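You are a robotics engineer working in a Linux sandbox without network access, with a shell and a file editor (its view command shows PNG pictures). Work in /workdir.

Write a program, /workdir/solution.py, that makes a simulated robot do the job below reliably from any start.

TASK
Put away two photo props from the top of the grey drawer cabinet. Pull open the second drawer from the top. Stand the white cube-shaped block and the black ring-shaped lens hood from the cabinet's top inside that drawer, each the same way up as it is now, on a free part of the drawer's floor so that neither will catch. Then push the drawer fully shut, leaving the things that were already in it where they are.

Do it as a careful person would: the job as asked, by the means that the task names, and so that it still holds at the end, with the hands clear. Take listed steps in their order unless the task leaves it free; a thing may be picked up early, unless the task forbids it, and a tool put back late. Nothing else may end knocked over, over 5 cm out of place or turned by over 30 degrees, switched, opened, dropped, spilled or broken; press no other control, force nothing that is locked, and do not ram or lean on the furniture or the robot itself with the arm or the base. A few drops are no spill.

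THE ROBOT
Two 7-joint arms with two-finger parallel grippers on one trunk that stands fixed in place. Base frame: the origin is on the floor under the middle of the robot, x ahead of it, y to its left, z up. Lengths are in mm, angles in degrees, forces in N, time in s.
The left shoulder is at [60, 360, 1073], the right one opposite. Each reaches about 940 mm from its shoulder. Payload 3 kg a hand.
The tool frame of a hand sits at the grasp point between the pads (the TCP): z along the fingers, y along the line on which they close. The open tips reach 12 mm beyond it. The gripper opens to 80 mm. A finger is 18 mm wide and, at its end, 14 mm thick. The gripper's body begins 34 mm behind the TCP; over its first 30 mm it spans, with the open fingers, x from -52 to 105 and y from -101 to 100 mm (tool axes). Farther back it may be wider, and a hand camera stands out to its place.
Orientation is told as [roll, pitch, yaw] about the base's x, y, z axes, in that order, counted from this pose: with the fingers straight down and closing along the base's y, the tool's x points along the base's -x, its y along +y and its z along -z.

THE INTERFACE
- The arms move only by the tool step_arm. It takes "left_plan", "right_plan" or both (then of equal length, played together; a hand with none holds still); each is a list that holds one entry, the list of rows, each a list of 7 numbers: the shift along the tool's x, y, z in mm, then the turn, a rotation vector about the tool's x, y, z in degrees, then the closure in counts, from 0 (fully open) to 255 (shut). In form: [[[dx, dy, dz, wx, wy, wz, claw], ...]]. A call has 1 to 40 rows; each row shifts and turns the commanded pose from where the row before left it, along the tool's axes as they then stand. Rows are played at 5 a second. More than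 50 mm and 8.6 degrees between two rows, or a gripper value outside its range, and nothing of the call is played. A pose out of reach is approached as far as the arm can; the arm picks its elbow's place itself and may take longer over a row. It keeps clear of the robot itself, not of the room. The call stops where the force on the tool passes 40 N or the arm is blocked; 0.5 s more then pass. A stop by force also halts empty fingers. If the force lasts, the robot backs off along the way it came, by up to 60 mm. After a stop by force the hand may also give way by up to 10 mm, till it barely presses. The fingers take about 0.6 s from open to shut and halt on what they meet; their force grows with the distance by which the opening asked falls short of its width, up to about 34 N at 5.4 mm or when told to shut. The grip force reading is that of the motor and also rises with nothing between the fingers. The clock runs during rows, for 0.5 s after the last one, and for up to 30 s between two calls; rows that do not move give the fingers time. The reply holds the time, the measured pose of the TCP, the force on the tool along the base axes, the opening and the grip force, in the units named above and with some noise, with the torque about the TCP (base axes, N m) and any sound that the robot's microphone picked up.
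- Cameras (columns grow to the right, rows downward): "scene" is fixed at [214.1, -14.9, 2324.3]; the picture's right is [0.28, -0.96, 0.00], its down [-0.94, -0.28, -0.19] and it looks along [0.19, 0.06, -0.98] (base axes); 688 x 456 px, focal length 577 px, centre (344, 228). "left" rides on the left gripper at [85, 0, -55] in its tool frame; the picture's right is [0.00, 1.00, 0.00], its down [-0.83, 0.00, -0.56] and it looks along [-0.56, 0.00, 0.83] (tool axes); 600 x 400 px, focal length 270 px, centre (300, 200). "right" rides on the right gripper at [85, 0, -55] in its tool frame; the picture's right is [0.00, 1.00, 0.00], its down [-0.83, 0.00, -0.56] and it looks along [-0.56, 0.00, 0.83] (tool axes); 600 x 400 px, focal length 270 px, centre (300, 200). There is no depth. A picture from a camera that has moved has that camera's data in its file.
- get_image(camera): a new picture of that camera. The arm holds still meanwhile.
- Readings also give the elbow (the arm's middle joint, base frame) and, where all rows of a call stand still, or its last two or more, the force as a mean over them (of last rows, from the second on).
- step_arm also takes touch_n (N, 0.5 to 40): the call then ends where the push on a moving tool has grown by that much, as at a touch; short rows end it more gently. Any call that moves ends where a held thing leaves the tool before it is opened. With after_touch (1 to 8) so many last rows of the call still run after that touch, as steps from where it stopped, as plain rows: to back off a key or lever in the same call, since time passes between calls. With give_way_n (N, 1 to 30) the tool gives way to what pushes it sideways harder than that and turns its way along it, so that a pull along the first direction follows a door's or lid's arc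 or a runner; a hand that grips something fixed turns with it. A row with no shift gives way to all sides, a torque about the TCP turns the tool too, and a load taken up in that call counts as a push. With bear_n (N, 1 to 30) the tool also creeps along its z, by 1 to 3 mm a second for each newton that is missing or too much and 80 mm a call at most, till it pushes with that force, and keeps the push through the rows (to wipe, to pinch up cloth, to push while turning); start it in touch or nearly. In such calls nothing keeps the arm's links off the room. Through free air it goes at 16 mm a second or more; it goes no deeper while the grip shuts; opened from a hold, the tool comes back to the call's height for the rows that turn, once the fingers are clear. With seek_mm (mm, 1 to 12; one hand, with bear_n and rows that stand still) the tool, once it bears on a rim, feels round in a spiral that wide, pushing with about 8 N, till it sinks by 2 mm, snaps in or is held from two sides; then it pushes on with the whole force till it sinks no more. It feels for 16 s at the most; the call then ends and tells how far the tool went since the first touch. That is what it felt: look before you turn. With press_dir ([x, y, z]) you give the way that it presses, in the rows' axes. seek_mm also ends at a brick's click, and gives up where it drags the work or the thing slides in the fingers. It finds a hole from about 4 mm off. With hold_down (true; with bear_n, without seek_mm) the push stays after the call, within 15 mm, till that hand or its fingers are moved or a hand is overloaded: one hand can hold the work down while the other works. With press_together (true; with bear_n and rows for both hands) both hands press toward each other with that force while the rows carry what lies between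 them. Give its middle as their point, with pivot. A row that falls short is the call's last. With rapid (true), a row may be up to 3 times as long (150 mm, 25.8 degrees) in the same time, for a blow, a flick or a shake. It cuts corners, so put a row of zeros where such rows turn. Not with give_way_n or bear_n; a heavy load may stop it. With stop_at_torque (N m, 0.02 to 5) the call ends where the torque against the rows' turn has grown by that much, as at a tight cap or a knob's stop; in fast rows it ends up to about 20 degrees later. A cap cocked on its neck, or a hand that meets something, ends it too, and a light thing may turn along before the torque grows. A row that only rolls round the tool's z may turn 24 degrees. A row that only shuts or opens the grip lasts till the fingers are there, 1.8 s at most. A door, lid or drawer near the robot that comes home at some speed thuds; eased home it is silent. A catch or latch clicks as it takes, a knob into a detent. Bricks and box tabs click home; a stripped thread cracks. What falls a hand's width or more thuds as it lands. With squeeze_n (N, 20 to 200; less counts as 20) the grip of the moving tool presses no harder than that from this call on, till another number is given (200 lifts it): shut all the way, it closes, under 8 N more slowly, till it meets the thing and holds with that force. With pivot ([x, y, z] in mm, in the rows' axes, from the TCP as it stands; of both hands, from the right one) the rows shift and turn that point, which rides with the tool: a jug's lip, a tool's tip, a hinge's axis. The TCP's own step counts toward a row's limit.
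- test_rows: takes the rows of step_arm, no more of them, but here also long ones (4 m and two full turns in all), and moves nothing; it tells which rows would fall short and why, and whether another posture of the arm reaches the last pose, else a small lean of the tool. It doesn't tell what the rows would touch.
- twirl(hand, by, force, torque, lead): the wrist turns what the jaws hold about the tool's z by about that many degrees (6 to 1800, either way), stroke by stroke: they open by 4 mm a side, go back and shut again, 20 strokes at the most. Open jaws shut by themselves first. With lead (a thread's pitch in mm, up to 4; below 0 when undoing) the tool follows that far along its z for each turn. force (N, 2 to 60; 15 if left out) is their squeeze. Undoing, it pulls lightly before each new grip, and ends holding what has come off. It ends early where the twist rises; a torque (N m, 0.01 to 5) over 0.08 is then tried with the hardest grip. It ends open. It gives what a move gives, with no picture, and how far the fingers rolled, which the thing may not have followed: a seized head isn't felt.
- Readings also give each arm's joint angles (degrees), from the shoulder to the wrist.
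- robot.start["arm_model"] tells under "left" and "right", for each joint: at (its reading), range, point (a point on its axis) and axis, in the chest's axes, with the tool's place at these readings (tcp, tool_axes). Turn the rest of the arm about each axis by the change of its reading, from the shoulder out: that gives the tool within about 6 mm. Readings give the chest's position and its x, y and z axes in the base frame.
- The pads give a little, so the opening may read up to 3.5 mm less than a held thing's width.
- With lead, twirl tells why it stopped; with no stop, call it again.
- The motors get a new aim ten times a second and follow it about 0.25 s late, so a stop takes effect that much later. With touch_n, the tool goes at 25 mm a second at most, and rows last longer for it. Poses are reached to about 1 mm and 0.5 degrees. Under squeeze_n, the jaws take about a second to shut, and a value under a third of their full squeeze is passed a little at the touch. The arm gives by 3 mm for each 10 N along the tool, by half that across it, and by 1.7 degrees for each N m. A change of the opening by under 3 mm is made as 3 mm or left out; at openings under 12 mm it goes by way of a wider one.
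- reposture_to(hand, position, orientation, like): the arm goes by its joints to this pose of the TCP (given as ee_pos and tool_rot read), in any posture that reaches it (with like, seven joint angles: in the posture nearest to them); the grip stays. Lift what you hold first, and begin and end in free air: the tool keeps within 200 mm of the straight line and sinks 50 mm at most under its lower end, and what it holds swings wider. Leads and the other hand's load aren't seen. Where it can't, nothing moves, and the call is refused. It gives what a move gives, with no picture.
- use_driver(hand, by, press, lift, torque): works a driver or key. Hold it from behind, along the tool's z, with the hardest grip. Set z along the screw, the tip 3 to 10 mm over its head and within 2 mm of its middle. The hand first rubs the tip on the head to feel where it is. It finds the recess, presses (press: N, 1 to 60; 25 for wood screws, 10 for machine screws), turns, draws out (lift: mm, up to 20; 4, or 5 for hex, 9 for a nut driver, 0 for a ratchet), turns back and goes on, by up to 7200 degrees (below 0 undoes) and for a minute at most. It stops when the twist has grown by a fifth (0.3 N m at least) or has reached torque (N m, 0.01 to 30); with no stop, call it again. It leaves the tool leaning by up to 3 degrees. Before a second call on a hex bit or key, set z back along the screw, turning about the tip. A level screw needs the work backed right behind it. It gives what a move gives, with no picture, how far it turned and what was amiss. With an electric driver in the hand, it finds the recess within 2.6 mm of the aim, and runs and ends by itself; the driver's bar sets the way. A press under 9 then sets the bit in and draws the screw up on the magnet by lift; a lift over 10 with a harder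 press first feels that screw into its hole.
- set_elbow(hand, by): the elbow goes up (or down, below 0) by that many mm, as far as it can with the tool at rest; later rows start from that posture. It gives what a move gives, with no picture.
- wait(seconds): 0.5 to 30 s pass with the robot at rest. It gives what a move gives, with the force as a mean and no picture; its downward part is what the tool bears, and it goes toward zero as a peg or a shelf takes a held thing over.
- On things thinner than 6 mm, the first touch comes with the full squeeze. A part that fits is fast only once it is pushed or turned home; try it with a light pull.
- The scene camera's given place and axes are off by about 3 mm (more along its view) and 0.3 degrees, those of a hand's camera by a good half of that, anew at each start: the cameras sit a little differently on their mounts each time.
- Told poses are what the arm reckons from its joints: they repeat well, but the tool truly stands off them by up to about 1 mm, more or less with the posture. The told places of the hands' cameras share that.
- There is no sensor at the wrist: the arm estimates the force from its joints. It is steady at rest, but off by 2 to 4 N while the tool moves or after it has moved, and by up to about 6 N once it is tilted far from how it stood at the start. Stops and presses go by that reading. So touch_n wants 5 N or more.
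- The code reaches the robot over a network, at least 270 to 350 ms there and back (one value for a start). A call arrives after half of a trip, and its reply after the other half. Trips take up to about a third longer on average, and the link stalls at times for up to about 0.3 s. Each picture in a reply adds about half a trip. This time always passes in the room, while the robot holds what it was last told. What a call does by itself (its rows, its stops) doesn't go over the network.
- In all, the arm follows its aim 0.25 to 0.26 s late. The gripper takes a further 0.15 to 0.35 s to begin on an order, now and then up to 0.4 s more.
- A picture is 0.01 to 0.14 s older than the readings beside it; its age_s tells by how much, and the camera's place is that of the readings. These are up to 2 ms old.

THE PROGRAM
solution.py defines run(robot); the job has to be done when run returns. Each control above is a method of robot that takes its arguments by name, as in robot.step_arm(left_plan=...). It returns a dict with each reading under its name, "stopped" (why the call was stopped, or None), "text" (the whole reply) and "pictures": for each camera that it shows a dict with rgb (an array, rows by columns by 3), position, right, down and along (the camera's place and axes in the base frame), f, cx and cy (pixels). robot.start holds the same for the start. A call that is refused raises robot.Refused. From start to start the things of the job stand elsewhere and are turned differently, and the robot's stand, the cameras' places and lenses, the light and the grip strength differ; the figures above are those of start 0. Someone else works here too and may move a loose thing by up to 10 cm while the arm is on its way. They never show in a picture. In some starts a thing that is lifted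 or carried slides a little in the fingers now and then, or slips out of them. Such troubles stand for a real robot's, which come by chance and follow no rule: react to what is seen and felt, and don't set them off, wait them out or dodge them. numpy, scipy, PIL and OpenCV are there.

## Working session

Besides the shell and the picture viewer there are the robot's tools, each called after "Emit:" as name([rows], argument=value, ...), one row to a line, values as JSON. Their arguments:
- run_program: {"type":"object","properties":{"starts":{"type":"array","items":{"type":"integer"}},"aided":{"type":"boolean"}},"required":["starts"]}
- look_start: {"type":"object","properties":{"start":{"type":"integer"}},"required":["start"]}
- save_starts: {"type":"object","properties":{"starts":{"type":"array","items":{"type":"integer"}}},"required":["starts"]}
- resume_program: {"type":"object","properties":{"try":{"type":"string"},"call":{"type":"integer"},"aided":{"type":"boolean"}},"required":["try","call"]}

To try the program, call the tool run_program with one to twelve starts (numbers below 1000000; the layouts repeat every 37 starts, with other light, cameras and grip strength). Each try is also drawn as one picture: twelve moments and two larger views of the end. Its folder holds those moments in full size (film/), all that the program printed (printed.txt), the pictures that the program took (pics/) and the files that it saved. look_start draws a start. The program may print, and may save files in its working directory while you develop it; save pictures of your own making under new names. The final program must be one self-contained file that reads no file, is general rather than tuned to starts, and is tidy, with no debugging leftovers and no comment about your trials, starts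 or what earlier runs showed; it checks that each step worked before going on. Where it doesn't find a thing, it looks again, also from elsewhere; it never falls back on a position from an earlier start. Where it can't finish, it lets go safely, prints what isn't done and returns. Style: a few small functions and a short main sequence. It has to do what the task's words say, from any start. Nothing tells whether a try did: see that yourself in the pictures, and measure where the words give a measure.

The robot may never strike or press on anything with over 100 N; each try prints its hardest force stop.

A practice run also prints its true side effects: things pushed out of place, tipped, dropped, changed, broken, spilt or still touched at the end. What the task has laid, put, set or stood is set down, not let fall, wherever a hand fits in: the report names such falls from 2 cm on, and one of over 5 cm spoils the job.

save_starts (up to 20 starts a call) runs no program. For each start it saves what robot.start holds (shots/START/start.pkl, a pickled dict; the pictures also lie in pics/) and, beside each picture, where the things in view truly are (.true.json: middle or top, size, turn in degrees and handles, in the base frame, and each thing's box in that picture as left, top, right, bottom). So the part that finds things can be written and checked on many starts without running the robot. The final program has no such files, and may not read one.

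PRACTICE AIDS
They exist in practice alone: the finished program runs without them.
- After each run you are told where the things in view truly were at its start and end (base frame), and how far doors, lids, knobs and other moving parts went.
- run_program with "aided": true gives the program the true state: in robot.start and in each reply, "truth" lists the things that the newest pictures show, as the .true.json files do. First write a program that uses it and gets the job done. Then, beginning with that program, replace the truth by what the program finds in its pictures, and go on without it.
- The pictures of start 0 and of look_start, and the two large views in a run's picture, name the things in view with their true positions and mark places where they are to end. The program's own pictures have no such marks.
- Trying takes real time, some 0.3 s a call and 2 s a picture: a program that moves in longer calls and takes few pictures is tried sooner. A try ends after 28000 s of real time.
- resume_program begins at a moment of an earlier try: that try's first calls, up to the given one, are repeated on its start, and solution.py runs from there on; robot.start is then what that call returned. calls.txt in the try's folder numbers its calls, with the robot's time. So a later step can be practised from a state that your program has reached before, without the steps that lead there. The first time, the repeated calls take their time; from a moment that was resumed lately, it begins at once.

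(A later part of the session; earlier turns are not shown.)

```bash
cd /workdir && cat dev/mk.sh && wc dev/prog.py && sed -n 1,330p dev/prog.py
```

```text
cd /workdir
if [ "$1" = dev ]; then cat dev/prog.py dev/hook.py > solution.py; else cp dev/prog.py solution.py; fi
python -m py_compile solution.py
  918  5446 43797 dev/prog.py
"""Put the white block and the lens hood away in the cabinet's second drawer.

All places are in the cabinet's frame, which is found from its handles: the origin is on
the floor under the middle of the shut handles, x runs into the cabinet, y to the left.
"""
from collections import namedtuple
from itertools import product

import cv2
import numpy as np
from scipy import ndimage
from scipy.spatial.transform import Rotation

Prop = namedtuple("Prop", "name round foot head height grip_height")
BLOCK = Prop("white block", False, 35, 35, 70, 53)
HOOD = Prop("lens hood", True, 38, 31.5, 42, 30)
PROPS = (BLOCK, HOOD)
LIKENESS = 0.45                           # the least score at which a prop counts as seen

TOP, FLOOR = 870, 593                     # heights of the cabinet's top and the drawer's floor
BARS = (761, 625, 490, 355)               # heights of the handles, from the top down
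BAR = BARS[1]
TOP_AREA = (15, 580, -290, 290)           # x from, x to, y from, y to
LOW, TALL = {TOP: 40, FLOOR: 52}, 190     # heights allowed for things that are only seen from above
AJAR, WIDE = 100, 280                     # how far out the drawer is where the hand turns on its handle, and when open
BRINK = 55                                # x of the last place where a prop can stand safely on the top
HOVER = 65                                # from this far over a grasp the hand has a last look
SAG = 12                                  # how far a carried prop may have slid down in the fingers
LIFT = 34                                 # a hand raised by this much is clear of the prop it held
TRUNK_FRONT = 163                         # base x of the edge of the robot's own mounting plate
CELL = 2.5                                # grain of the maps
RESTS = {"left": ([380, 260, 1220], 45, [50, -45, -22, 133, -15, 89, 85]),       # base position, yaw and joint
         "right": ([480, -520, 1200], 0, [0, -21, -19, 121, -7, 80, -15])}      # angles of a resting arm
PAD = np.array([(38.1, 25.6), (47.6, 25.6), (53.7, 37.5), (47.6, 48.7), (39.6, 48.7)])
PAD_DEPTH = 93                            # an open pad's outline (right, down) at this depth before its camera
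OPEN, ASTRIDE, SHUT = 0, 150, 255         # closures: wide, loosely round a handle, gripping


class Trouble(Exception):
    """A step did not go as planned."""


# ---------------------------------------------------------------- geometry

def flat(position, heading=0.0):
    """An upright frame."""
    frame = np.eye(4)
    frame[:3, :3] = Rotation.from_euler("z", heading, degrees=True).as_matrix()
    frame[:3, 3] = position
    return frame


def pitched(angle):
    frame = np.eye(4)
    frame[:3, :3] = Rotation.from_euler("y", -angle, degrees=True).as_matrix()
    return frame


def tool(position, heading=0.0, tilt=0.0):
    """A tool pose with the fingers down, swung by tilt toward the heading; the camera is behind."""
    return flat(position, heading) @ pitched(tilt) @ np.diag([-1.0, 1, -1, 1])


def frames(places):
    """The upright frame at a place (x, y, z, heading), or those at a stack of places."""
    result = np.tile(np.eye(4), (*places.shape[:-1], 1, 1))
    result[..., :3, :3] = Rotation.from_rotvec(places[..., 3:] * (0, 0, 1), degrees=True).as_matrix()
    result[..., :3, 3] = places[..., :3]
    return result


def shifted(pose, x=0.0, y=0.0, z=0.0):
    return flat((x, y, z)) @ pose


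def carried(poses, points):
    """The points, given in the poses' own axes, for one pose or a stack of them."""
    return points @ np.swapaxes(poses[..., :3, :3], -1, -2) + poses[..., None, :3, 3]


def grid(*axes):
    return np.array(list(product(*axes)), float)


def line(start, end, step=40.0, long_way=False):
    """Poses from start (left out) to end, each at most one row from the last."""
    turn = Rotation.from_matrix(end[:3, :3] @ start[:3, :3].T).as_rotvec()
    if long_way:
        turn *= 1 - 2 * np.pi / np.linalg.norm(turn)
    shift = end[:3, 3] - start[:3, 3]
    count = int(max(np.linalg.norm(shift) / step, np.degrees(np.linalg.norm(turn)) / 8)) + 1
    share = np.arange(1, count + 1)[:, None] / count
    poses = np.tile(np.eye(4), (count, 1, 1))
    poses[:, :3, :3] = Rotation.from_rotvec(share * turn).as_matrix() @ start[:3, :3]
    poses[:, :3, 3] = start[:3, 3] + share * shift
    return poses


def balls(xs, ys, zs, radius):
    return grid(xs, ys, zs, [radius])


# The open hand as balls (x, y, z, radius) in tool axes: fingers, body, sensor box, camera, wrist.
HAND = np.vstack([
    balls((-4, 4), (-47, 47), (5, -6), 8), balls((0,), (-56, 56), (-24,), 12),
    balls((-11, 11), np.linspace(-92, 92, 11), (-44, -70, -97), 11),
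    balls((-44,), (-10, 10), (-51, -70), 9), balls((92,), (0,), (-60,), 19),
    balls((45, 65), (0,), (-78,), 10), balls((0,), (-70, 70), (-128,), 22),
    balls((0,), (0,), (-140, -175, -210, -250), 47)])


def outline(prop, count=24):
    """Points round the prop's side, for a half width of one."""
    angle = np.arange(count) * 2 * np.pi / count
    ring = np.c_[np.cos(angle), np.sin(angle), np.zeros(count)]
    return ring if prop.round else ring / np.abs(ring).max(1, keepdims=True)


def hull(prop, count=24):
    """Points on the rims of the prop's foot and head."""
    return np.vstack([outline(prop, count) * prop.foot, outline(prop, count) * prop.head + (0, 0, prop.height)])


# ---------------------------------------------------------------- the room

class Room:
    """What the arms must keep clear of: the furniture as boxes, loose things as mapped patches."""

    def __init__(self):
        self.frame = np.eye(4)
        self.pulled = 0.0
        self.contents = None
        self.things = {TOP: [Patch(TOP_AREA, None, TOP, TALL)], FLOOR: []}

    def boxes(self):
        fixed = [(35, 600, -298, 298, 0, TOP), (5, 600, -300, 300, 838, TOP),
                 (595, 2000, -2000, 2000, 0, 3000),                     # wall
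                 (172, 600, 392, 2000, 0, 3000),                        # shelves
                 (-2000, -150, -2000, -380, 0, 800)]                    # table
        fixed += [(-6, 35, -102, 102, z - 6, z + 6) for z in BARS if z != BAR]
        drawer = [(-6, 35, -102, 102, BAR - 6, BAR + 6), (35, 69, -297, 297, 561, 696),
                  (69, 540, -272, 272, 561, FLOOR),
                  (69, 540, -272, -255, 561, 690), (69, 540, 255, 272, 561, 690)]
        return np.vstack([fixed, np.array(drawer) - (self.pulled, self.pulled, 0, 0, 0, 0)])

    def drawer_area(self):
        return 75 - self.pulled, 30, -248, 248

    def clearance(self, points, radii=0.0, standing_on=None):
        """The least gap for each set of balls; the surface that they stand on does not count."""
        points = points.astype(np.float32)
        gap = np.full(points.shape[:-1], 200.0, np.float32)
        for box in self.boxes().astype(np.float32):
            if standing_on is None or box[5] > standing_on:
                out = np.maximum(np.maximum(box[::2] - points, points - box[1::2]), 0)
                gap = np.minimum(gap, np.sqrt(np.einsum("...i,...i", out, out)))
        for patch in sum(self.things.values(), []):
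            gap = np.minimum(gap, patch.distance(points))
        return (gap - radii).min(-1)


class Patch:
    """Things of one height on a surface: the cells of an area that they cover (None for all)."""

    def __init__(self, area, covered, level, height):
        self.corner = np.array([area[0], area[2]])
        self.bottom, self.top = level, level + height
        covered = np.ones(cells(area, level).shape[:2], bool) if covered is None else covered
        self.map = ndimage.distance_transform_edt(~covered) * CELL if covered.any() else covered + 1e3

    def distance(self, points):
        index = np.rint((points[..., :2] - self.corner) / CELL).astype(int)
        inside = np.clip(index, 0, np.array(self.map.shape) - 1)
        across = np.hypot(self.map[inside[..., 0], inside[..., 1]],
                          np.linalg.norm(index - inside, axis=-1) * CELL)
        up = np.maximum(np.maximum(points[..., 2] - self.top, self.bottom - points[..., 2]), 0)
        return np.hypot(across, up)


def cells(area, level):
    x, y = np.meshgrid(np.arange(area[0], area[1], CELL), np.arange(area[2], area[3], CELL), indexing="ij")
    return np.stack([x, y, np.full_like(x, level)], -1)


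# ---------------------------------------------------------------- the arms

Route = namedtuple("Route", "path joints ease")
NO_ROUTE = Route(None, None, -1.0)


class Arm:
    """One arm: its readings, a model of its joints, and checked moves."""

    def __init__(self, robot, side, room):
        self.robot, self.side, self.room = robot, side, room
        self.reply, self.closure = robot.start, OPEN
        model, chest = robot.start["arm_model"][side], np.array(robot.start["chest position"])
        self.zero, self.limits = np.array(model["at"]), np.array(model["range"])
        self.pivots, self.axes = np.array(model["point"]) + chest, np.array(model["axis"])
        self.tcp = flat(model["tcp"] + chest)
        self.tcp[:3, :3] = Rotation.from_matrix(np.transpose(model["tool_axes"])).as_matrix()

    def read(self, name):
        return np.array(self.reply[f"{self.side}_{name}"])

    def pose(self):
        pose = tool(self.read("ee_pos"))
        pose[:3, :3] = Rotation.from_euler("xyz", self.read("tool_rot"), degrees=True).as_matrix() @ pose[:3, :3]
        return np.linalg.inv(self.room.frame) @ pose

    def joints(self):
        return self.read("joint angles")

    def shoulder(self):
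        return carried(np.linalg.inv(self.room.frame), self.pivots[:1])[0]

    def chain(self, joints):
        """The tool's pose, and a point and the direction of each joint's axis."""
        frame, pivots, axes = np.linalg.inv(self.room.frame), [], []
        for pivot, axis, angle in zip(self.pivots, self.axes, np.radians(joints - self.zero)):
            pivots.append(frame[:3, :3] @ pivot + frame[:3, 3])
            axes.append(frame[:3, :3] @ axis)
            frame[:3, :3] = frame[:3, :3] @ cv2.Rodrigues(axis * angle)[0]
            frame[:3, 3] = pivots[-1] - frame[:3, :3] @ pivot
        return frame @ self.tcp, np.array(pivots), np.array(axes)

    def follow(self, joints, path):
        """The joint angles at the path's end, and the ease on the way: what is left, in degrees or mm,
        before a joint's limit, a stretched elbow or wrist, or the furniture. Under 0 it can't be done."""
        links, ease = [], 30.0
        for goal in path:
            for _ in range(12):
                pose, pivots, axes = self.chain(joints)
                error = np.r_[(goal[:3, 3] - pose[:3, 3]) / 300,
                              cv2.Rodrigues(goal[:3, :3] @ pose[:3, :3].T)[0].ravel()]
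                if np.linalg.norm(error) < 0.004:
                    break
                jacobian = np.vstack([np.cross(axes, pose[:3, 3] - pivots).T / 300, axes.T])
                joints = joints + np.degrees(jacobian.T @ np.linalg.solve(jacobian @ jacobian.T + np.eye(6) / 500, error))
            else:
                return joints, -1.0
            ease = min(ease, *(joints - self.limits[:, 0] - 2), *(self.limits[:, 1] - joints - 2),
                       joints[3] - 33, joints[5] - 2)
            if ease < 0:
                return joints, ease
            bend = pivots[4] + axes[4] * (axes[4] @ (pivots[3] - pivots[4]))
            forearm = np.linspace(0.5 * (bend + pivots[3]), pivots[4], 8)
            links.append(np.vstack([forearm, np.linspace(bend, pivots[4], 8)[1:], forearm[5:] - 65 * axes[5],
                                    pivots[2], pivots[3] + 55 * axes[3], pivots[3] - 55 * axes[3]]))
        return joints, min(ease, self.room.clearance(np.vstack(links), 62) - 5)

    def route(self, joints, start, goals, load=None, via=()):
        """A clear way through the goals, straight or over what lies between, turning either way round."""
        first, ways, found = goals[0], [], []
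        for rise in (0, 25, 50, 80, 130, 220):
            height = max(start[2, 3], first[2, 3]) + rise
            ways.append([shifted(pose, z=height - pose[2, 3]) for pose in (start, *via, first)] + list(goals))
        if load is None:
            ways.insert(0, [start, *goals])
        turned = np.trace(start[:3, :3].T @ first[:3, :3]) < 2
        for long_way in (False, True)[:1 + turned]:
            for corners in ways:
                legs = [(a, b, long_way and index == 1) for index, (a, b) in enumerate(zip([start, *corners], corners))]
                fine = np.vstack([line(a, b, 10, around) for a, b, around in legs])
                gaps = self.room.clearance(carried(fine, HAND[:, :3]), HAND[:, 3])
                if load is not None:
                    gaps = np.minimum(gaps, self.room.clearance(carried(fine, load)))
                if gaps.min() < min(12, gaps[0] - 1, gaps[-1] - 1):
                    continue
                path = np.vstack([line(a, b, 45, around) for a, b, around in legs if not np.allclose(a, b)] or [fine])
                found.append(Route(path, *self.follow(joints, path)))
                break
            if found and found[-1].ease > 12:
                break
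        return max(found, key=lambda route: route.ease, default=NO_ROUTE)

    def rows(self, path):
        steps = np.linalg.inv(np.vstack([self.pose()[None], path[:-1]])) @ path
        turns = Rotation.from_matrix(steps[:, :3, :3]).as_rotvec(degrees=True)
        return [[*shift, *turn, self.closure] for shift, turn in zip(steps[:, :3, 3].tolist(), turns.tolist())]

    def can_play(self, path):
        """Whether the robot itself finds these poses in reach and clear of its own body."""
        reply = self.robot.test_rows(**{f"{self.side}_plan": [self.rows(np.array(path))]})
        return f"{self.side} hand would fall short" not in reply

    def play(self, path, **options):
        """Runs through the poses; tells whether it got through without a stop."""
        for first in range(0, len(path), 40):
            rows = self.rows(path[first:first + 40])
            self.reply = self.robot.step_arm(**{f"{self.side}_plan": [rows]}, **options)
            if self.reply["stopped"]:
                return False
        return True

    def move(self, path, **options):
        if not self.play(path, **options):
            raise Trouble(self.reply["stopped"])
        if np.linalg.norm(self.pose()[:3, 3] - path[-1][:3, 3]) > (15 if "give_way_n" in options else 6):
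            raise Trouble(f"the {self.side} arm fell short")

    def slide(self, end, step=25.0, **options):
        self.move(line(self.pose(), end, step), **options)

    def go(self, end):
        route = self.route(self.joints(), self.pose(), [end])
        if route.ease < 0:
            raise Trouble(f"there is no clear way for the {self.side} arm")
        self.move(route.path)

    def rest(self):
        """Swings the raised arm into its resting posture."""
        position, yaw, joints = RESTS[self.side]
        self.reply = self.robot.reposture_to(hand=self.side, position=position, orientation=[0, 0, yaw], like=joints)
        if self.reply["stopped"]:
            raise Trouble(self.reply["stopped"])

    def park(self):
        """Takes the hand out of the way, along a checked route if there is one, else by way of straight up."""
        position, yaw, _ = RESTS[self.side]
        start = self.pose()
        route = self.route(self.joints(), start, [np.linalg.inv(self.room.frame) @ tool(position, yaw)])
        self.play(route.path if route.ease >= 0 else line(start, shifted(start, z=max(1120 - start[2, 3], 1))))
        self.rest()

    def grip(self, closure, **options):
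        """Sets the fingers and returns their gap."""
        self.closure = closure
        self.play(np.array([self.pose()] * 2), **options)
        return float(self.read("finger_gap"))
```

```bash
cd /workdir && sed -n 330,640p dev/prog.py
```

```text
        return float(self.read("finger_gap"))

    def look(self):
        return View(self.robot.get_image(camera=self.side)["pictures"][self.side], self.room.frame)

    def look_from(self, eye, target):
        """Aims the part of the picture above the fingers at the target, from as near the eye as it can."""
        for share in (0, 0.08, 0.16, 0.24, 0.32):
            point = eye + share * (self.shoulder() - eye) * (0.3, 1, 0)
            tilt = np.degrees(np.arctan2(target[0] - point[0], point[2] - target[2])) - 22
            route = self.route(self.joints(), self.pose(), [tool(point, 0, tilt) @ flat((-85, 0, 55))])
            if route.ease >= 0:
                self.move(route.path)
                return self.look()
        raise Trouble("no viewpoint is in reach")


# ---------------------------------------------------------------- seeing

class View:
    """A picture as log brightness of its weakest colour, which can be read at points in the room."""

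    def __init__(self, picture, frame):
        axes = np.array([picture["right"], picture["down"], picture["along"]]) @ frame[:3, :3]
        self.eye = (picture["position"] - frame[:3, 3]) @ frame[:3, :3] + camera_offset(picture) @ axes
        lens = np.array([[picture["f"], 0, picture["cx"] - 0.5], [0, picture["f"], picture["cy"] - 0.5], [0, 0, 1]])
        self.matrix = (lens @ axes).T.astype(np.float32)
        self.image = np.log(cv2.GaussianBlur(picture["rgb"].min(2).astype(np.float32), (0, 0), 0.7) + 8)
        row, column = np.indices(self.image.shape)
        side = np.abs(column - picture["cx"])
        self.image[(row > 260) & (side > 84) & (side < row * 1.15 - 140)] = np.nan      # the fingers

    def at(self, points):
        """Brightness at the points; NaN where the picture does not show them."""
        ray = (points - self.eye).astype(np.float32) @ self.matrix
        pixel = ray[..., :2] / np.maximum(ray[..., 2:], 1e-3)
        values = cv2.remap(self.image, pixel.reshape(len(points), -1, 2), None, cv2.INTER_LINEAR,
                           borderMode=cv2.BORDER_CONSTANT, borderValue=np.nan)
        return values.reshape(points.shape[:-1])

    def contrast(self, poses, points, offsets):
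        """For each pose and point, how much brighter it is against the offset than along it."""
        return self.at(carried(poses, points - offsets)) - self.at(carried(poses, points + offsets))


def camera_offset(picture):
    """How far a hand's camera sits off its mount (right, down, along), from where it sees the open pads."""
    grey = np.log(cv2.GaussianBlur(picture["rgb"].mean(2).astype(np.float32), (0, 0), 1) + 8)
    edges, sides = np.linspace(PAD[:-1], PAD[1:], 8)[1:-1], np.diff(PAD, axis=0)
    outward = sides[:, ::-1] * (1, -1) / np.linalg.norm(sides, axis=1, keepdims=True)
    offset = np.zeros(3)
    for step, reach in ((1, 1.0), (0.15, 0.5)):
        tries = offset + grid(*[np.arange(-8, 9) * step] * 3)
        points = np.reshape([edges + reach * outward, edges - reach * outward], (2, 1, -1, 2))
        rays = (np.concatenate([points, points * (-1, 1)], 2) - tries[:, None, :2]) / (PAD_DEPTH - tries[:, None, 2:])
        pixels = np.float32(rays * picture["f"] + (picture["cx"] - 0.5, picture["cy"] - 0.5))
        outside, inside = (cv2.remap(grey, each, None, cv2.INTER_LINEAR) for each in pixels)
        offset = tries[np.tanh(outside - inside).sum(1).argmax()]
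    return offset


def bar_match(heights):
    """Evidence, and its weight, for the edges of bright handles at these heights."""
    sides = grid([0], np.linspace(-95, 95, 12), heights, (-1, 1))
    ends = grid((-2, 0, 2), (-101, 101), heights, (1, 2))

    def match(view, poses, blur):
        half = sides[:, 3:] * (5.5 + blur / 2, 0, 0)
        step = np.hstack([view.contrast(poses, sides[:, :3] + half, half),
                          view.contrast(poses, ends[:, :3], ends[:, 3:] * np.sign(ends[:, 1:2]) * (0, blur, 0))])
        return step / (np.abs(step) + 0.3), np.ones_like(step)
    return match


def eyes(view, poses):
    """The camera's place in each of the poses' own axes."""
    return np.einsum("ni,nij->nj", view.eye - poses[:, :3, 3], poses[:, :3, :3])


def hood_match(view, poses, blur):
    """Evidence, and its weight, for a dark outline along the near half of the foot and the far half of the head."""
    ring = outline(HOOD, 36)
    facing = eyes(view, poses) @ (ring + (0, 0, (HOOD.foot - HOOD.head) / HOOD.height)).T > HOOD.foot
    step = view.contrast(poses, hull(HOOD, 36), np.vstack([ring, ring]) * blur * np.resize([0.4, 1.4, 0.9], (72, 1)))
    return -step / (np.abs(step) + 0.3), np.hstack([facing, ~facing])


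def block_match(view, poses, blur):
    """Evidence, and its weight, for straight edges where the camera would see the block's."""
    sides, up, size = outline(BLOCK, 4), np.array([0, 0, 1.0]), BLOCK.foot
    beside = np.cross(up, sides)
    middles = (size - 0.5) * np.vstack([sides - up, sides + up, sides + beside]) + size * up
    along = np.repeat(np.vstack([beside, beside, 0 * sides + up]), 7, 0)
    across = np.repeat(np.vstack([sides - up / 2, sides + up / 2, (sides + beside) * 0.8]), 7, 0)
    points = np.repeat(middles, 7, 0) + along * np.resize(np.linspace(-0.8, 0.8, 7), (84, 1)) * size
    reach = blur * np.resize([0.4, 1.3, 0.8], (84, 1))
    crossing, running = (np.abs(view.contrast(poses, points, way * reach)) for way in (across, along))
    facing = eyes(view, poses) @ sides.T > size
    weights = np.hstack([facing, 1 - facing * 0.5, 0.7 * (facing ^ np.roll(facing, -1, 1))])
    return (crossing - running) / (crossing + running + 0.03), np.repeat(weights, 7, 1)


def scores(match, views, places, blur):
    """How well the views bear out each place (x, y, z, heading), at most one."""
    result = []
    for part in np.array_split(places, len(places) // 4000 + 1):
        poses = frames(part)
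        total = seen = possible = 0
        for view in views:
            value, weight = match(view, poses, blur)
            total = total + np.nansum(value * weight, 1)
            seen = seen + (weight * np.isfinite(value)).sum(1)
            possible = possible + weight.sum(1)
        result.append(total / np.maximum(seen, 0.6 * possible))
    return np.concatenate(result)


def search(match, views, places, turning):
    """The score of the best of the places, and that place refined."""
    rough, found = scores(match, views, places, 5.0), []
    for _ in range(8):
        place = places[rough.argmax()]
        rough[np.linalg.norm((places - place) * (1, 1, 1, 1.6), axis=1) < 25] = -1
        for step, blur in ((3, 4.0), (2, 3.0), (1.2, 2.5), (0.7, 2.0), (0.3, 1.5)):
            steps = np.arange(-2, 3) * step
            nearby = place + grid(steps, steps, [0], steps * turning if turning else [0])
            place = nearby[scores(match, views, nearby, blur).argmax()]
        found.append((scores(match, views, place[None], 2.5)[0], place))
    return max(found, key=lambda item: item[0])


def find_prop(prop, views, area, level, taken=None):
    """The score and place (x, y, z, heading) of the prop's best likeness in the area, off what is taken."""
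    places = grid(np.arange(area[0] + 15, area[1] - 15, 6), np.arange(area[2] + 15, area[3] - 15, 6),
                  [level], [0] if prop.round else np.arange(0, 90, 10))
    if taken and prop.round:
        places = places[taken.distance(places[:, :3]) > 20]
    return search(hood_match if prop.round else block_match, views, places, 0 if prop.round else 1)


def silhouette(view, prop, place, area):
    """The cells of the area that the prop hides from this view."""
    rays = carried(frames(place), hull(prop)) - view.eye
    points = view.eye + rays * (place[2] - view.eye[2]) / rays[:, 2:]
    mask = np.zeros(cells(area, 0).shape[:2], np.uint8)
    corners = np.rint((points[:, 1::-1] - (area[2], area[0])) / CELL).astype(np.int32)
    return ndimage.binary_dilation(cv2.fillConvexPoly(mask, cv2.convexHull(corners), 1), iterations=4)


def map_things(views, area, level, props):
    """Which cells of a surface are covered by something dark, and which by anything but the props."""
    points = cells(area, level)
    dark = covered = behind = np.ones(points.shape[:2], bool)
    for view in views:
        image = view.at(points)
        shaded = np.any([0 * behind] + [silhouette(view, *each, area) for each in props.items()], 0)
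        hidden = np.isnan(image) | shaded
        image[hidden] = np.nanmedian(image)
        coarse = ndimage.median_filter(image[::6, ::6], 17, mode="reflect")
        image -= cv2.resize(coarse, image.shape[::-1])
        black = ndimage.binary_fill_holes(ndimage.binary_closing(image < -0.45, iterations=2))
        light = ndimage.binary_opening(cv2.GaussianBlur(image, (0, 0), 2) > 0.2, iterations=3)
        dark = dark & (ndimage.binary_fill_holes(image < -0.75) | hidden)
        covered = covered & (black | hidden | (light & (level == TOP)))
        behind = behind & shaded
    return ndimage.binary_opening(dark & ~behind, iterations=6), covered & ~behind


def footprint(prop, place, area, margin=0.0):
    """The cells of the area that the prop stands on."""
    own = (cells(area, place[2]) - place[:3]) @ flat((0, 0, 0), place[3])[:3, :3]
    return np.linalg.norm(own, 2 if prop.round else np.inf, axis=-1) < prop.foot + margin


def find_cabinet(left, right):
    """Sets the room's frame from the four handles: roughly from afar, then from in front of them."""
    room = left.room
    right.rest()
    left.rest()
    points = grid(np.arange(-300, 300, 6), np.arange(-300, 300, 25), [0])
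    places = np.vstack([np.c_[carried(flat((650, 100, 0), heading), points), np.full(len(points), heading)]
                        for heading in range(0, 91, 5)])
    for position, heading in (((400, 0, 1200), 45), ((350, 150, 1150), 10), ((500, -100, 1150), 70)):
        left.slide(tool(position, heading), 40)
        score, place = search(bar_match(BARS), [left.look()], places, 0.6)
        if score > 0.4:
            room.frame = frames(place)
            place = find_bars(left, BARS, 0.0)
            room.frame = room.frame @ frames(place)
            return
    raise Trouble("the cabinet's handles were not found")


def find_bars(arm, heights, pulled):
    """The place of these handles, looked for about so far out."""
    places = grid(np.arange(-60, 60, 4) - pulled, np.arange(-30, 31, 10), [0], (-3, 0, 3))
    for aside in (0, 80, -60):
        view = arm.look_from((-min(pulled + 170, 330), aside, 960), (-pulled, aside, BAR))
        score, place = search(bar_match(heights), [view], places, 0.4)
        if score > 0.25:
            return place
    raise Trouble("the drawer's handle was not found")


def survey(arm, aside):
    """Two views each of the drawer's floor and the cabinet's top."""
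    arm.park()
    views = {FLOOR: [arm.look_from((-200, y + aside, 1020), (-150, y, FLOOR)) for y in (140, -60)],
             TOP: [arm.look_from((-100, y + aside, 1320), (185, y, TOP)) for y in (30, 210)]}
    arm.park()
    return views


def find_props(room, views):
    """The places of the props that are seen standing on the top or, beside what was there before, in the drawer."""
    places = {}
    for prop in PROPS:
        found = [find_prop(prop, views[TOP], TOP_AREA, TOP)]
        if room.contents:
            found.append(find_prop(prop, views[FLOOR], room.drawer_area(), FLOOR, room.contents))
        score, place = max(found, key=lambda item: item[0])
        if score > LIKENESS:
            places[prop] = place
    return places


def note_things(room, views, places, wanted):
    """Maps both surfaces. The props get their own heights, and the wanted one is left out."""
    for level, area in ((TOP, TOP_AREA), (FLOOR, room.drawer_area())):
        here = {prop: place for prop, place in places.items() if place[2] == level}
        dark, covered = map_things(views[level], area, level, here)
        room.things[level] = [Patch(area, covered, level, LOW[level])]
        room.things[level] += [Patch(area, footprint(prop, place, area), level, prop.height)
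                               for prop, place in here.items() if prop is not wanted]
        if level == TOP:
            room.things[TOP].append(Patch(area, ndimage.binary_dilation(dark, iterations=4), TOP, TALL))
    room.contents = room.contents or room.things[FLOOR][0]


# ---------------------------------------------------------------- planning

Plan = namedtuple("Plan", "merit arm tilt place spot")


def hold_of(prop, tilt):
    """The tool's pose in the prop's frame: over its middle, as far as a tilted hand can get there."""
    if prop.round:
        return tool((0, 0, prop.grip_height), 0, tilt)
    beyond = tilt - np.clip(tilt, -30, 30)
    return tool((-0.6 * beyond, 0, prop.grip_height + 0.45 * np.clip(abs(tilt) - 20, 0, 10)), 0, tilt)


def hand_gaps(room, poses, rises):
    points = np.concatenate([carried(poses, HAND[:, :3]) + (0, 0, rise) for rise in rises], -2)
    return room.clearance(points, np.tile(HAND[:, 3], len(rises)))


def picks(arm, prop, place, hold):
    """The two best ways round to take the prop with this hold: merit, place, joint angles."""
    headings = np.arange(0, 360, 15) if prop.round else place[3] + np.arange(0, 360, 90)
    places = grid(*place[:3, None], headings)
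    grasps, options = frames(places) @ hold, []
    for turned, grasp, gap in zip(places, grasps, hand_gaps(arm.room, grasps, (0, 30, HOVER))):
        if gap > 4 and np.linalg.norm(carried(grasp, np.array([[0, 0, -207]])) - arm.shoulder()) < 815:
            route = arm.route(arm.joints(), arm.pose(), [shifted(grasp, z=HOVER), grasp])
            if route.ease >= 0:
                twist = abs(route.joints[6] - arm.limits[6].mean())
                options.append((min(gap, 20) + min(route.ease, 25) - 0.02 * twist, turned, route.joints))
    return sorted(options, key=lambda option: -option[0])[:1 if prop.round else 2]


def drawer_spots(room, prop, later):
    """Free places on the drawer's floor and their merits; a later prop is left room in front."""
    area = room.drawer_area()
    points = grid(np.arange(area[0] + 30, -5, 6), np.arange(area[2] + 30, area[3] - 30, 10), [FLOOR])
    free = room.clearance(points[:, None], standing_on=FLOOR)
    points, free = points[free > prop.foot + 6], free[free > prop.foot + 6]
    spots = np.array([(*point, heading) for point in points for heading in range(-180, 180, 20)]).reshape(-1, 4)
    gaps = np.minimum(*[room.clearance(carried(frames(places), hull(prop)), standing_on=FLOOR)
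                        for places in (spots, mouths(spots))])
    if later:
        apart = carried(np.linalg.inv(frames(spots)), points)
        apart = np.linalg.norm(np.maximum(np.abs(apart) - prop.foot, 0), axis=-1)
        left_over = np.where(points[:, 0] < spots[:, :1] - 60, np.minimum(apart, free) - later.foot, 0)
        gaps = np.minimum(gaps, left_over.max(1, initial=0) - 5)
    return spots[gaps > 6], 2 * np.minimum(gaps[gaps > 6], 25)


def mouths(spots):
    """The places from which a prop is led level to its spots: in the drawer, clear of the handle above."""
    result = spots + (0, 0, LIFT, 0)
    result[..., 0] = np.where(spots[..., 2] == FLOOR, np.minimum(spots[..., 0], -70), spots[..., 0])
    return result


def nearer_spots(arm, prop, place):
    """Free places on the top from which this arm can take the prop from straight above."""
    points = grid(np.arange(80, 500, 25), np.arange(-220, 221, 25), [TOP])
    away = np.linalg.norm(points[:, :2] - place[:2], axis=1)
    near = np.linalg.norm(points[:, :2] - arm.shoulder()[:2], axis=1) < 770
    gaps = arm.room.clearance(points[:, None], standing_on=TOP) - prop.foot * (1 if prop.round else 1.42)
    keep = near & (gaps > 20) & (away > 40) & (away < 320)
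    merits = 0.4 * np.minimum(gaps, 80) - 0.1 * away - 0.03 * points[:, 0]
    turns = (0, -30, 30)
    spots = np.array([(*point, place[3] + turn) for point in points[keep] for turn in turns]).reshape(-1, 4)
    return spots, np.repeat(merits[keep], len(turns)) - np.tile(np.abs(turns), keep.sum()) * 0.1


def way_in(spot, hold):
    """The tool's poses at the spot's mouth, over the spot and on it."""
    return frames(np.array([mouths(spot), spot + (0, 0, LIFT, 0), spot])) @ hold
```

```bash
cd /workdir && sed -n 640,960p dev/prog.py
```

```text
    return frames(np.array([mouths(spot), spot + (0, 0, LIFT, 0), spot])) @ hold


def carry_route(arm, joints, prop, hold, lifted, spot):
    """The way of the loaded hand from just over its grasp to just over the spot. It turns while the prop is
    low over the top and crosses the edge squarely, so that a prop that slips is likely to land flat."""
    poses = way_in(spot, hold)
    brink = [flat((BRINK, spot[1], TOP), spot[3]) @ hold] if spot[2] < TOP < lifted[2, 3] else []
    load = carried(np.linalg.inv(hold), np.vstack([hull(prop), outline(prop) * prop.foot - (0, 0, SAG)]))
    route = arm.route(joints, lifted, poses[:2], load, brink)
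    return route if route.ease < 0 else route._replace(ease=min(route.ease, arm.follow(route.joints, poses[2:])[1]))


def fitting(room, hold, spots, merits):
    """The spots where there is room for the hand with this hold, and their merits."""
    gaps = np.full(len(spots), 14.0)
    for places, rise in [(spots, 0), (spots, LIFT)] + [(mouths(spots), rise) for rise in range(0, 275, 25)]:
        free = gaps > 4
        if free.any():
            gaps[free] = np.minimum(gaps[free], hand_gaps(room, frames(places[free]) @ hold, [rise]))
    return spots[gaps > 4], (merits + 2.5 * gaps)[gaps > 4]


def best_spot(arm, joints, prop, hold, lifted, spots, merits):
    """The best of the spots that the arm can carry the prop to: merit, spot."""
    best = (-np.inf, None)
    for _ in range(16):
        if len(spots) == 0 or merits.max() + 25 <= best[0]:
            break
        spot = spots[merits.argmax()]
        ease = carry_route(arm, joints, prop, hold, lifted, spot).ease
        if ease >= 0 and merits.max() + min(ease, 25) > best[0]:
            best = (merits.max() + min(ease, 25), spot)
        others = (spots[:, 3] != spot[3]) | (np.linalg.norm(spots[:, :2] - spot[:2], axis=1) > 60)
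        spots, merits = spots[others], merits[others]
    return best


def plan_move(left, right, prop, place, later, failed):
    """Straight into the drawer if the hand fits there, else first to a handier place on the top; or None."""
    spots = drawer_spots(left.room, prop, later)
    barred = [(plan.arm, plan.tilt) for plan in failed if np.linalg.norm(plan.place[:3] - place[:3]) < 15]
    for arm, direct in ((left, True), (left, False), (right, False)):
        plans = []
        for tilt in (0, 10, -10, 20, -20, 30, -30) + (() if direct else (-38, 38, -46)):
            hold = hold_of(prop, tilt)
            for merit, turned, joints in [] if (arm, tilt) in barred else picks(arm, prop, place, hold):
                choice = fitting(arm.room, hold, *(spots if direct else nearer_spots(left, prop, turned)))
                more, spot = best_spot(arm, joints, prop, hold, shifted(frames(turned) @ hold, z=LIFT), *choice)
                if spot is not None:
                    plans.append(Plan(merit + more - 0.4 * abs(tilt), arm, tilt, turned, spot))
        if plans or place[2] == FLOOR or len(spots[0]) == 0:
            break
    return max(plans, key=lambda plan: plan.merit, default=None)


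# ---------------------------------------------------------------- steps

def on_handle(x, dip):
    """The left hand's pose on the handle, the fingers dipping by that angle from the level."""
    return flat((x, 0, BAR)) @ pitched(90 - dip) @ tool((0, 0, 2), -90, 10)


def close_on_handle(arm):
    arm.grip(215, give_way_n=4)
    if not 7 < arm.grip(SHUT, give_way_n=4) < 16:
        raise Trouble("the fingers missed the handle")


def take_handle(arm):
    wide = arm.room.pulled > AJAR
    grasp = on_handle(-arm.room.pulled, 43 if wide else 25)
    arm.go(shifted(grasp @ flat((0, 0, -45)), x=-15, z=130) if wide else shifted(grasp, x=-130, z=60))
    arm.closure = ASTRIDE
    arm.slide(grasp @ flat((0, 0, -35)))
    arm.slide(grasp, 5, touch_n=9)
    close_on_handle(arm)


def roll_on_handle(arm, angle):
    """Swings the hand round the bar: steeper to clear the robot's body, flatter to clear the cabinet."""
    run_drawer(arm, AJAR + 10)
    arm.grip(200)
    bar = flat((arm.pose() @ flat((0, 0, 2)))[:3, 3])
    arm.slide(bar @ pitched(-angle) @ np.linalg.inv(bar) @ arm.pose())
    close_on_handle(arm)


def run_drawer(arm, pulled):
    """Slides the held drawer until it is so far out."""
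    start = arm.pose()
    try:
        arm.slide(shifted(start, x=arm.room.pulled - pulled), 14, give_way_n=8, touch_n=20)
    finally:
        arm.room.pulled -= arm.pose()[0, 3] - start[0, 3]
    if not 7 < arm.read("finger_gap") < 16:
        raise Trouble("the handle slipped out of the fingers")


def leave_handle(arm):
    if arm.closure != OPEN:
        arm.grip(ASTRIDE)
        arm.slide(arm.pose() @ flat((0, 0, -35)))
        arm.slide(shifted(arm.pose(), *((-10, 0, 130) if arm.room.pulled > AJAR else (-90, 0, 50))))
        arm.grip(OPEN)


def pull(arm):
    """Draws the held drawer out as far as the arm can go and the robot's body leaves room."""
    room = arm.room
    if room.pulled <= AJAR:
        roll_on_handle(arm, 18)
    for pulled in range(400, WIDE, -10):
        corners = carried(room.frame, grid([35 - pulled], (-297, 297), [0]))
        end = shifted(arm.pose(), x=room.pulled - pulled)
        away = end @ flat((0, 0, -40))
        if corners[:, 0].min() > TRUNK_FRONT + 9 and arm.can_play([end, away, shifted(away, x=-10, z=130)]):
            return run_drawer(arm, pulled)
    raise Trouble("the arm cannot draw it out far enough")


def push(arm):
    """Eases the held drawer home until it meets its stop."""
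    room = arm.room
    if room.pulled > AJAR:
        roll_on_handle(arm, -18)
    run_drawer(arm, min(15, room.pulled))
    arm.play(line(arm.pose(), shifted(arm.pose(), x=room.pulled + 12), 2), touch_n=12)
    room.pulled = 0.0


def work_drawer(arm, stroke, least, most):
    """Makes the stroke until the handle is seen to be between so far out."""
    room = arm.room
    room.things[FLOOR] = []
    for attempt in range(4):
        room.pulled = -find_bars(arm, [BAR], room.pulled)[0]
        if attempt and least < room.pulled < most:
            return
        if attempt == 3:
            raise Trouble(f"the drawer stays {room.pulled:.0f} mm out")
        try:
            take_handle(arm)
            stroke(arm)
        except Trouble as trouble:
            print(f"drawer: {trouble}")
        leave_handle(arm)


def look_again(arm, prop, place):
    """The prop's place as the hand sees it from close by, with the heading that is nearest to the given one."""
    area = (place[0] - 35, place[0] + 35, place[1] - 35, place[1] + 35)
    score, seen = find_prop(prop, [arm.look()], area, place[2])
    seen[3] = place[3] + (0 if prop.round else (seen[3] - place[3] + 45) % 90 - 45)
    if score < LIKENESS or np.linalg.norm(seen[:2] - place[:2]) > 14 or abs(seen[3] - place[3]) > 10:
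        raise Trouble("it is no longer where it was seen")
    return seen


def holds(arm, prop):
    return 2 * prop.head - 8 < arm.read("finger_gap") < 2 * prop.foot + 3 and arm.read("finger_force") > 8


def take(plan, prop):
    """Closes the fingers on the prop; returns the hold as it came out."""
    arm, hold = plan.arm, hold_of(prop, plan.tilt)
    arm.go(shifted(frames(plan.place) @ hold, z=HOVER))
    frame = frames(look_again(arm, prop, plan.place))
    arm.slide(shifted(frame @ hold, z=HOVER - 10))
    arm.slide(frame @ hold, 5, touch_n=7)
    arm.grip(SHUT)
    if not holds(arm, prop):
        raise Trouble("the fingers missed it")
    hold = np.linalg.inv(frame) @ arm.pose()
    hold[1, 3] = 0
    return hold


def carry(arm, prop, hold, spot):
    """Lifts the prop and brings it just over the spot; tells whether it is still in the fingers."""
    lifted = shifted(arm.pose(), z=LIFT)
    path, _, ease = carry_route(arm, arm.joints(), prop, hold, lifted, spot)
    if ease < 0:
        raise Trouble("there is no clear way to carry it")
    try:
        arm.move(np.vstack([line(arm.pose(), lifted, 12), path]))
    except Trouble:
        if holds(arm, prop):
            raise
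    return holds(arm, prop)


def touch_down(arm, depth):
    """Lowers the hand by up to that much; tells whether something stopped it."""
    return not arm.play(line(arm.pose(), shifted(arm.pose(), z=-depth), 3), touch_n=7)


def set_down(arm, hold, spot):
    """Lowers the prop till it touches, lets go and draws back."""
    if not touch_down(arm, LIFT + 10):
        raise Trouble("it met no floor")
    arm.grip(OPEN)
    mouth, over, _ = way_in(spot, hold)
    arm.move(np.vstack([line(arm.pose(), over, 10), line(over, mouth, 15), line(mouth, shifted(mouth, z=40))]))


def let_go(arm, prop):
    """Ends a move that went wrong: sets down what is still held, and lifts the open hand away."""
    if arm.closure == SHUT and holds(arm, prop):
        touch_down(arm, 400)
    arm.grip(OPEN)
    arm.play(line(arm.pose(), shifted(arm.pose(), z=LIFT), 10), touch_n=10)


def move_prop(plan, prop, failed):
    """Carries out the plan and tells whether the prop was set down. A plan that can't be kept to is noted."""
    arm = plan.arm
    try:
        hold = take(plan, prop)
        if carry(arm, prop, hold, plan.spot):
            set_down(arm, hold, plan.spot)
            return True
        print(f"{prop.name}: it slipped out of the fingers")
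    except (Trouble, arm.robot.Refused) as trouble:
        print(f"{prop.name}: {trouble}")
        failed.append(plan)
    let_go(arm, prop)
    return False


def stands_free(room, prop, place):
    return place[2] == FLOOR and room.contents.distance(carried(frames(place), hull(prop))).min() > 0


def stow_props(left, right):
    """Looks, moves the first prop that is not yet stowed, and so on till both are seen in the drawer."""
    room, asides, placed, failed = left.room, [0], set(), []
    for _ in range(20):
        views = survey(left, asides[-1])
        places = find_props(room, views)
        free = {prop for prop, place in places.items() if stands_free(room, prop, place)}
        waiting = [prop for prop in PROPS if prop not in placed & free]
        if not waiting:
            return
        prop, later = (waiting + [None])[:2]
        if prop not in places and len(asides) < 3:
            asides.append(70 if len(asides) == 1 else -70)
            continue
        if prop not in places or len(failed) > 5:
            raise Trouble(f"the {prop.name} " + ("cannot be moved" if prop in places else "is not to be seen"))
        note_things(room, views, places, prop)
        plan = plan_move(left, right, prop, places[prop], later, failed)
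        if plan is None and prop not in free:
            raise Trouble(f"there is no way to bring the {prop.name} to a free place")
        placed.discard(prop)
        if plan is None or move_prop(plan, prop, failed):
            placed.add(prop)
        if plan and plan.arm is right:
            right.park()
    raise Trouble("too many moves went wrong")


def run(robot):
    room = Room()
    left, right = Arm(robot, "left", room), Arm(robot, "right", room)
    steps = {"finding the cabinet": lambda: find_cabinet(left, right),
             "opening the drawer": lambda: work_drawer(left, pull, WIDE, 460),
             "standing the props in it": lambda: stow_props(left, right),
             "shutting the drawer": lambda: work_drawer(left, push, -10, 5),
             "drawing the hand back": left.park}
    for done, step in enumerate(steps.values()):
        try:
            step()
        except (Trouble, robot.Refused) as trouble:
            print(f"Not done: {', '.join(list(steps)[done:])} ({trouble})")
            for arm in (left, right):
                if arm.closure != OPEN:
                    arm.grip(OPEN)
            return
```

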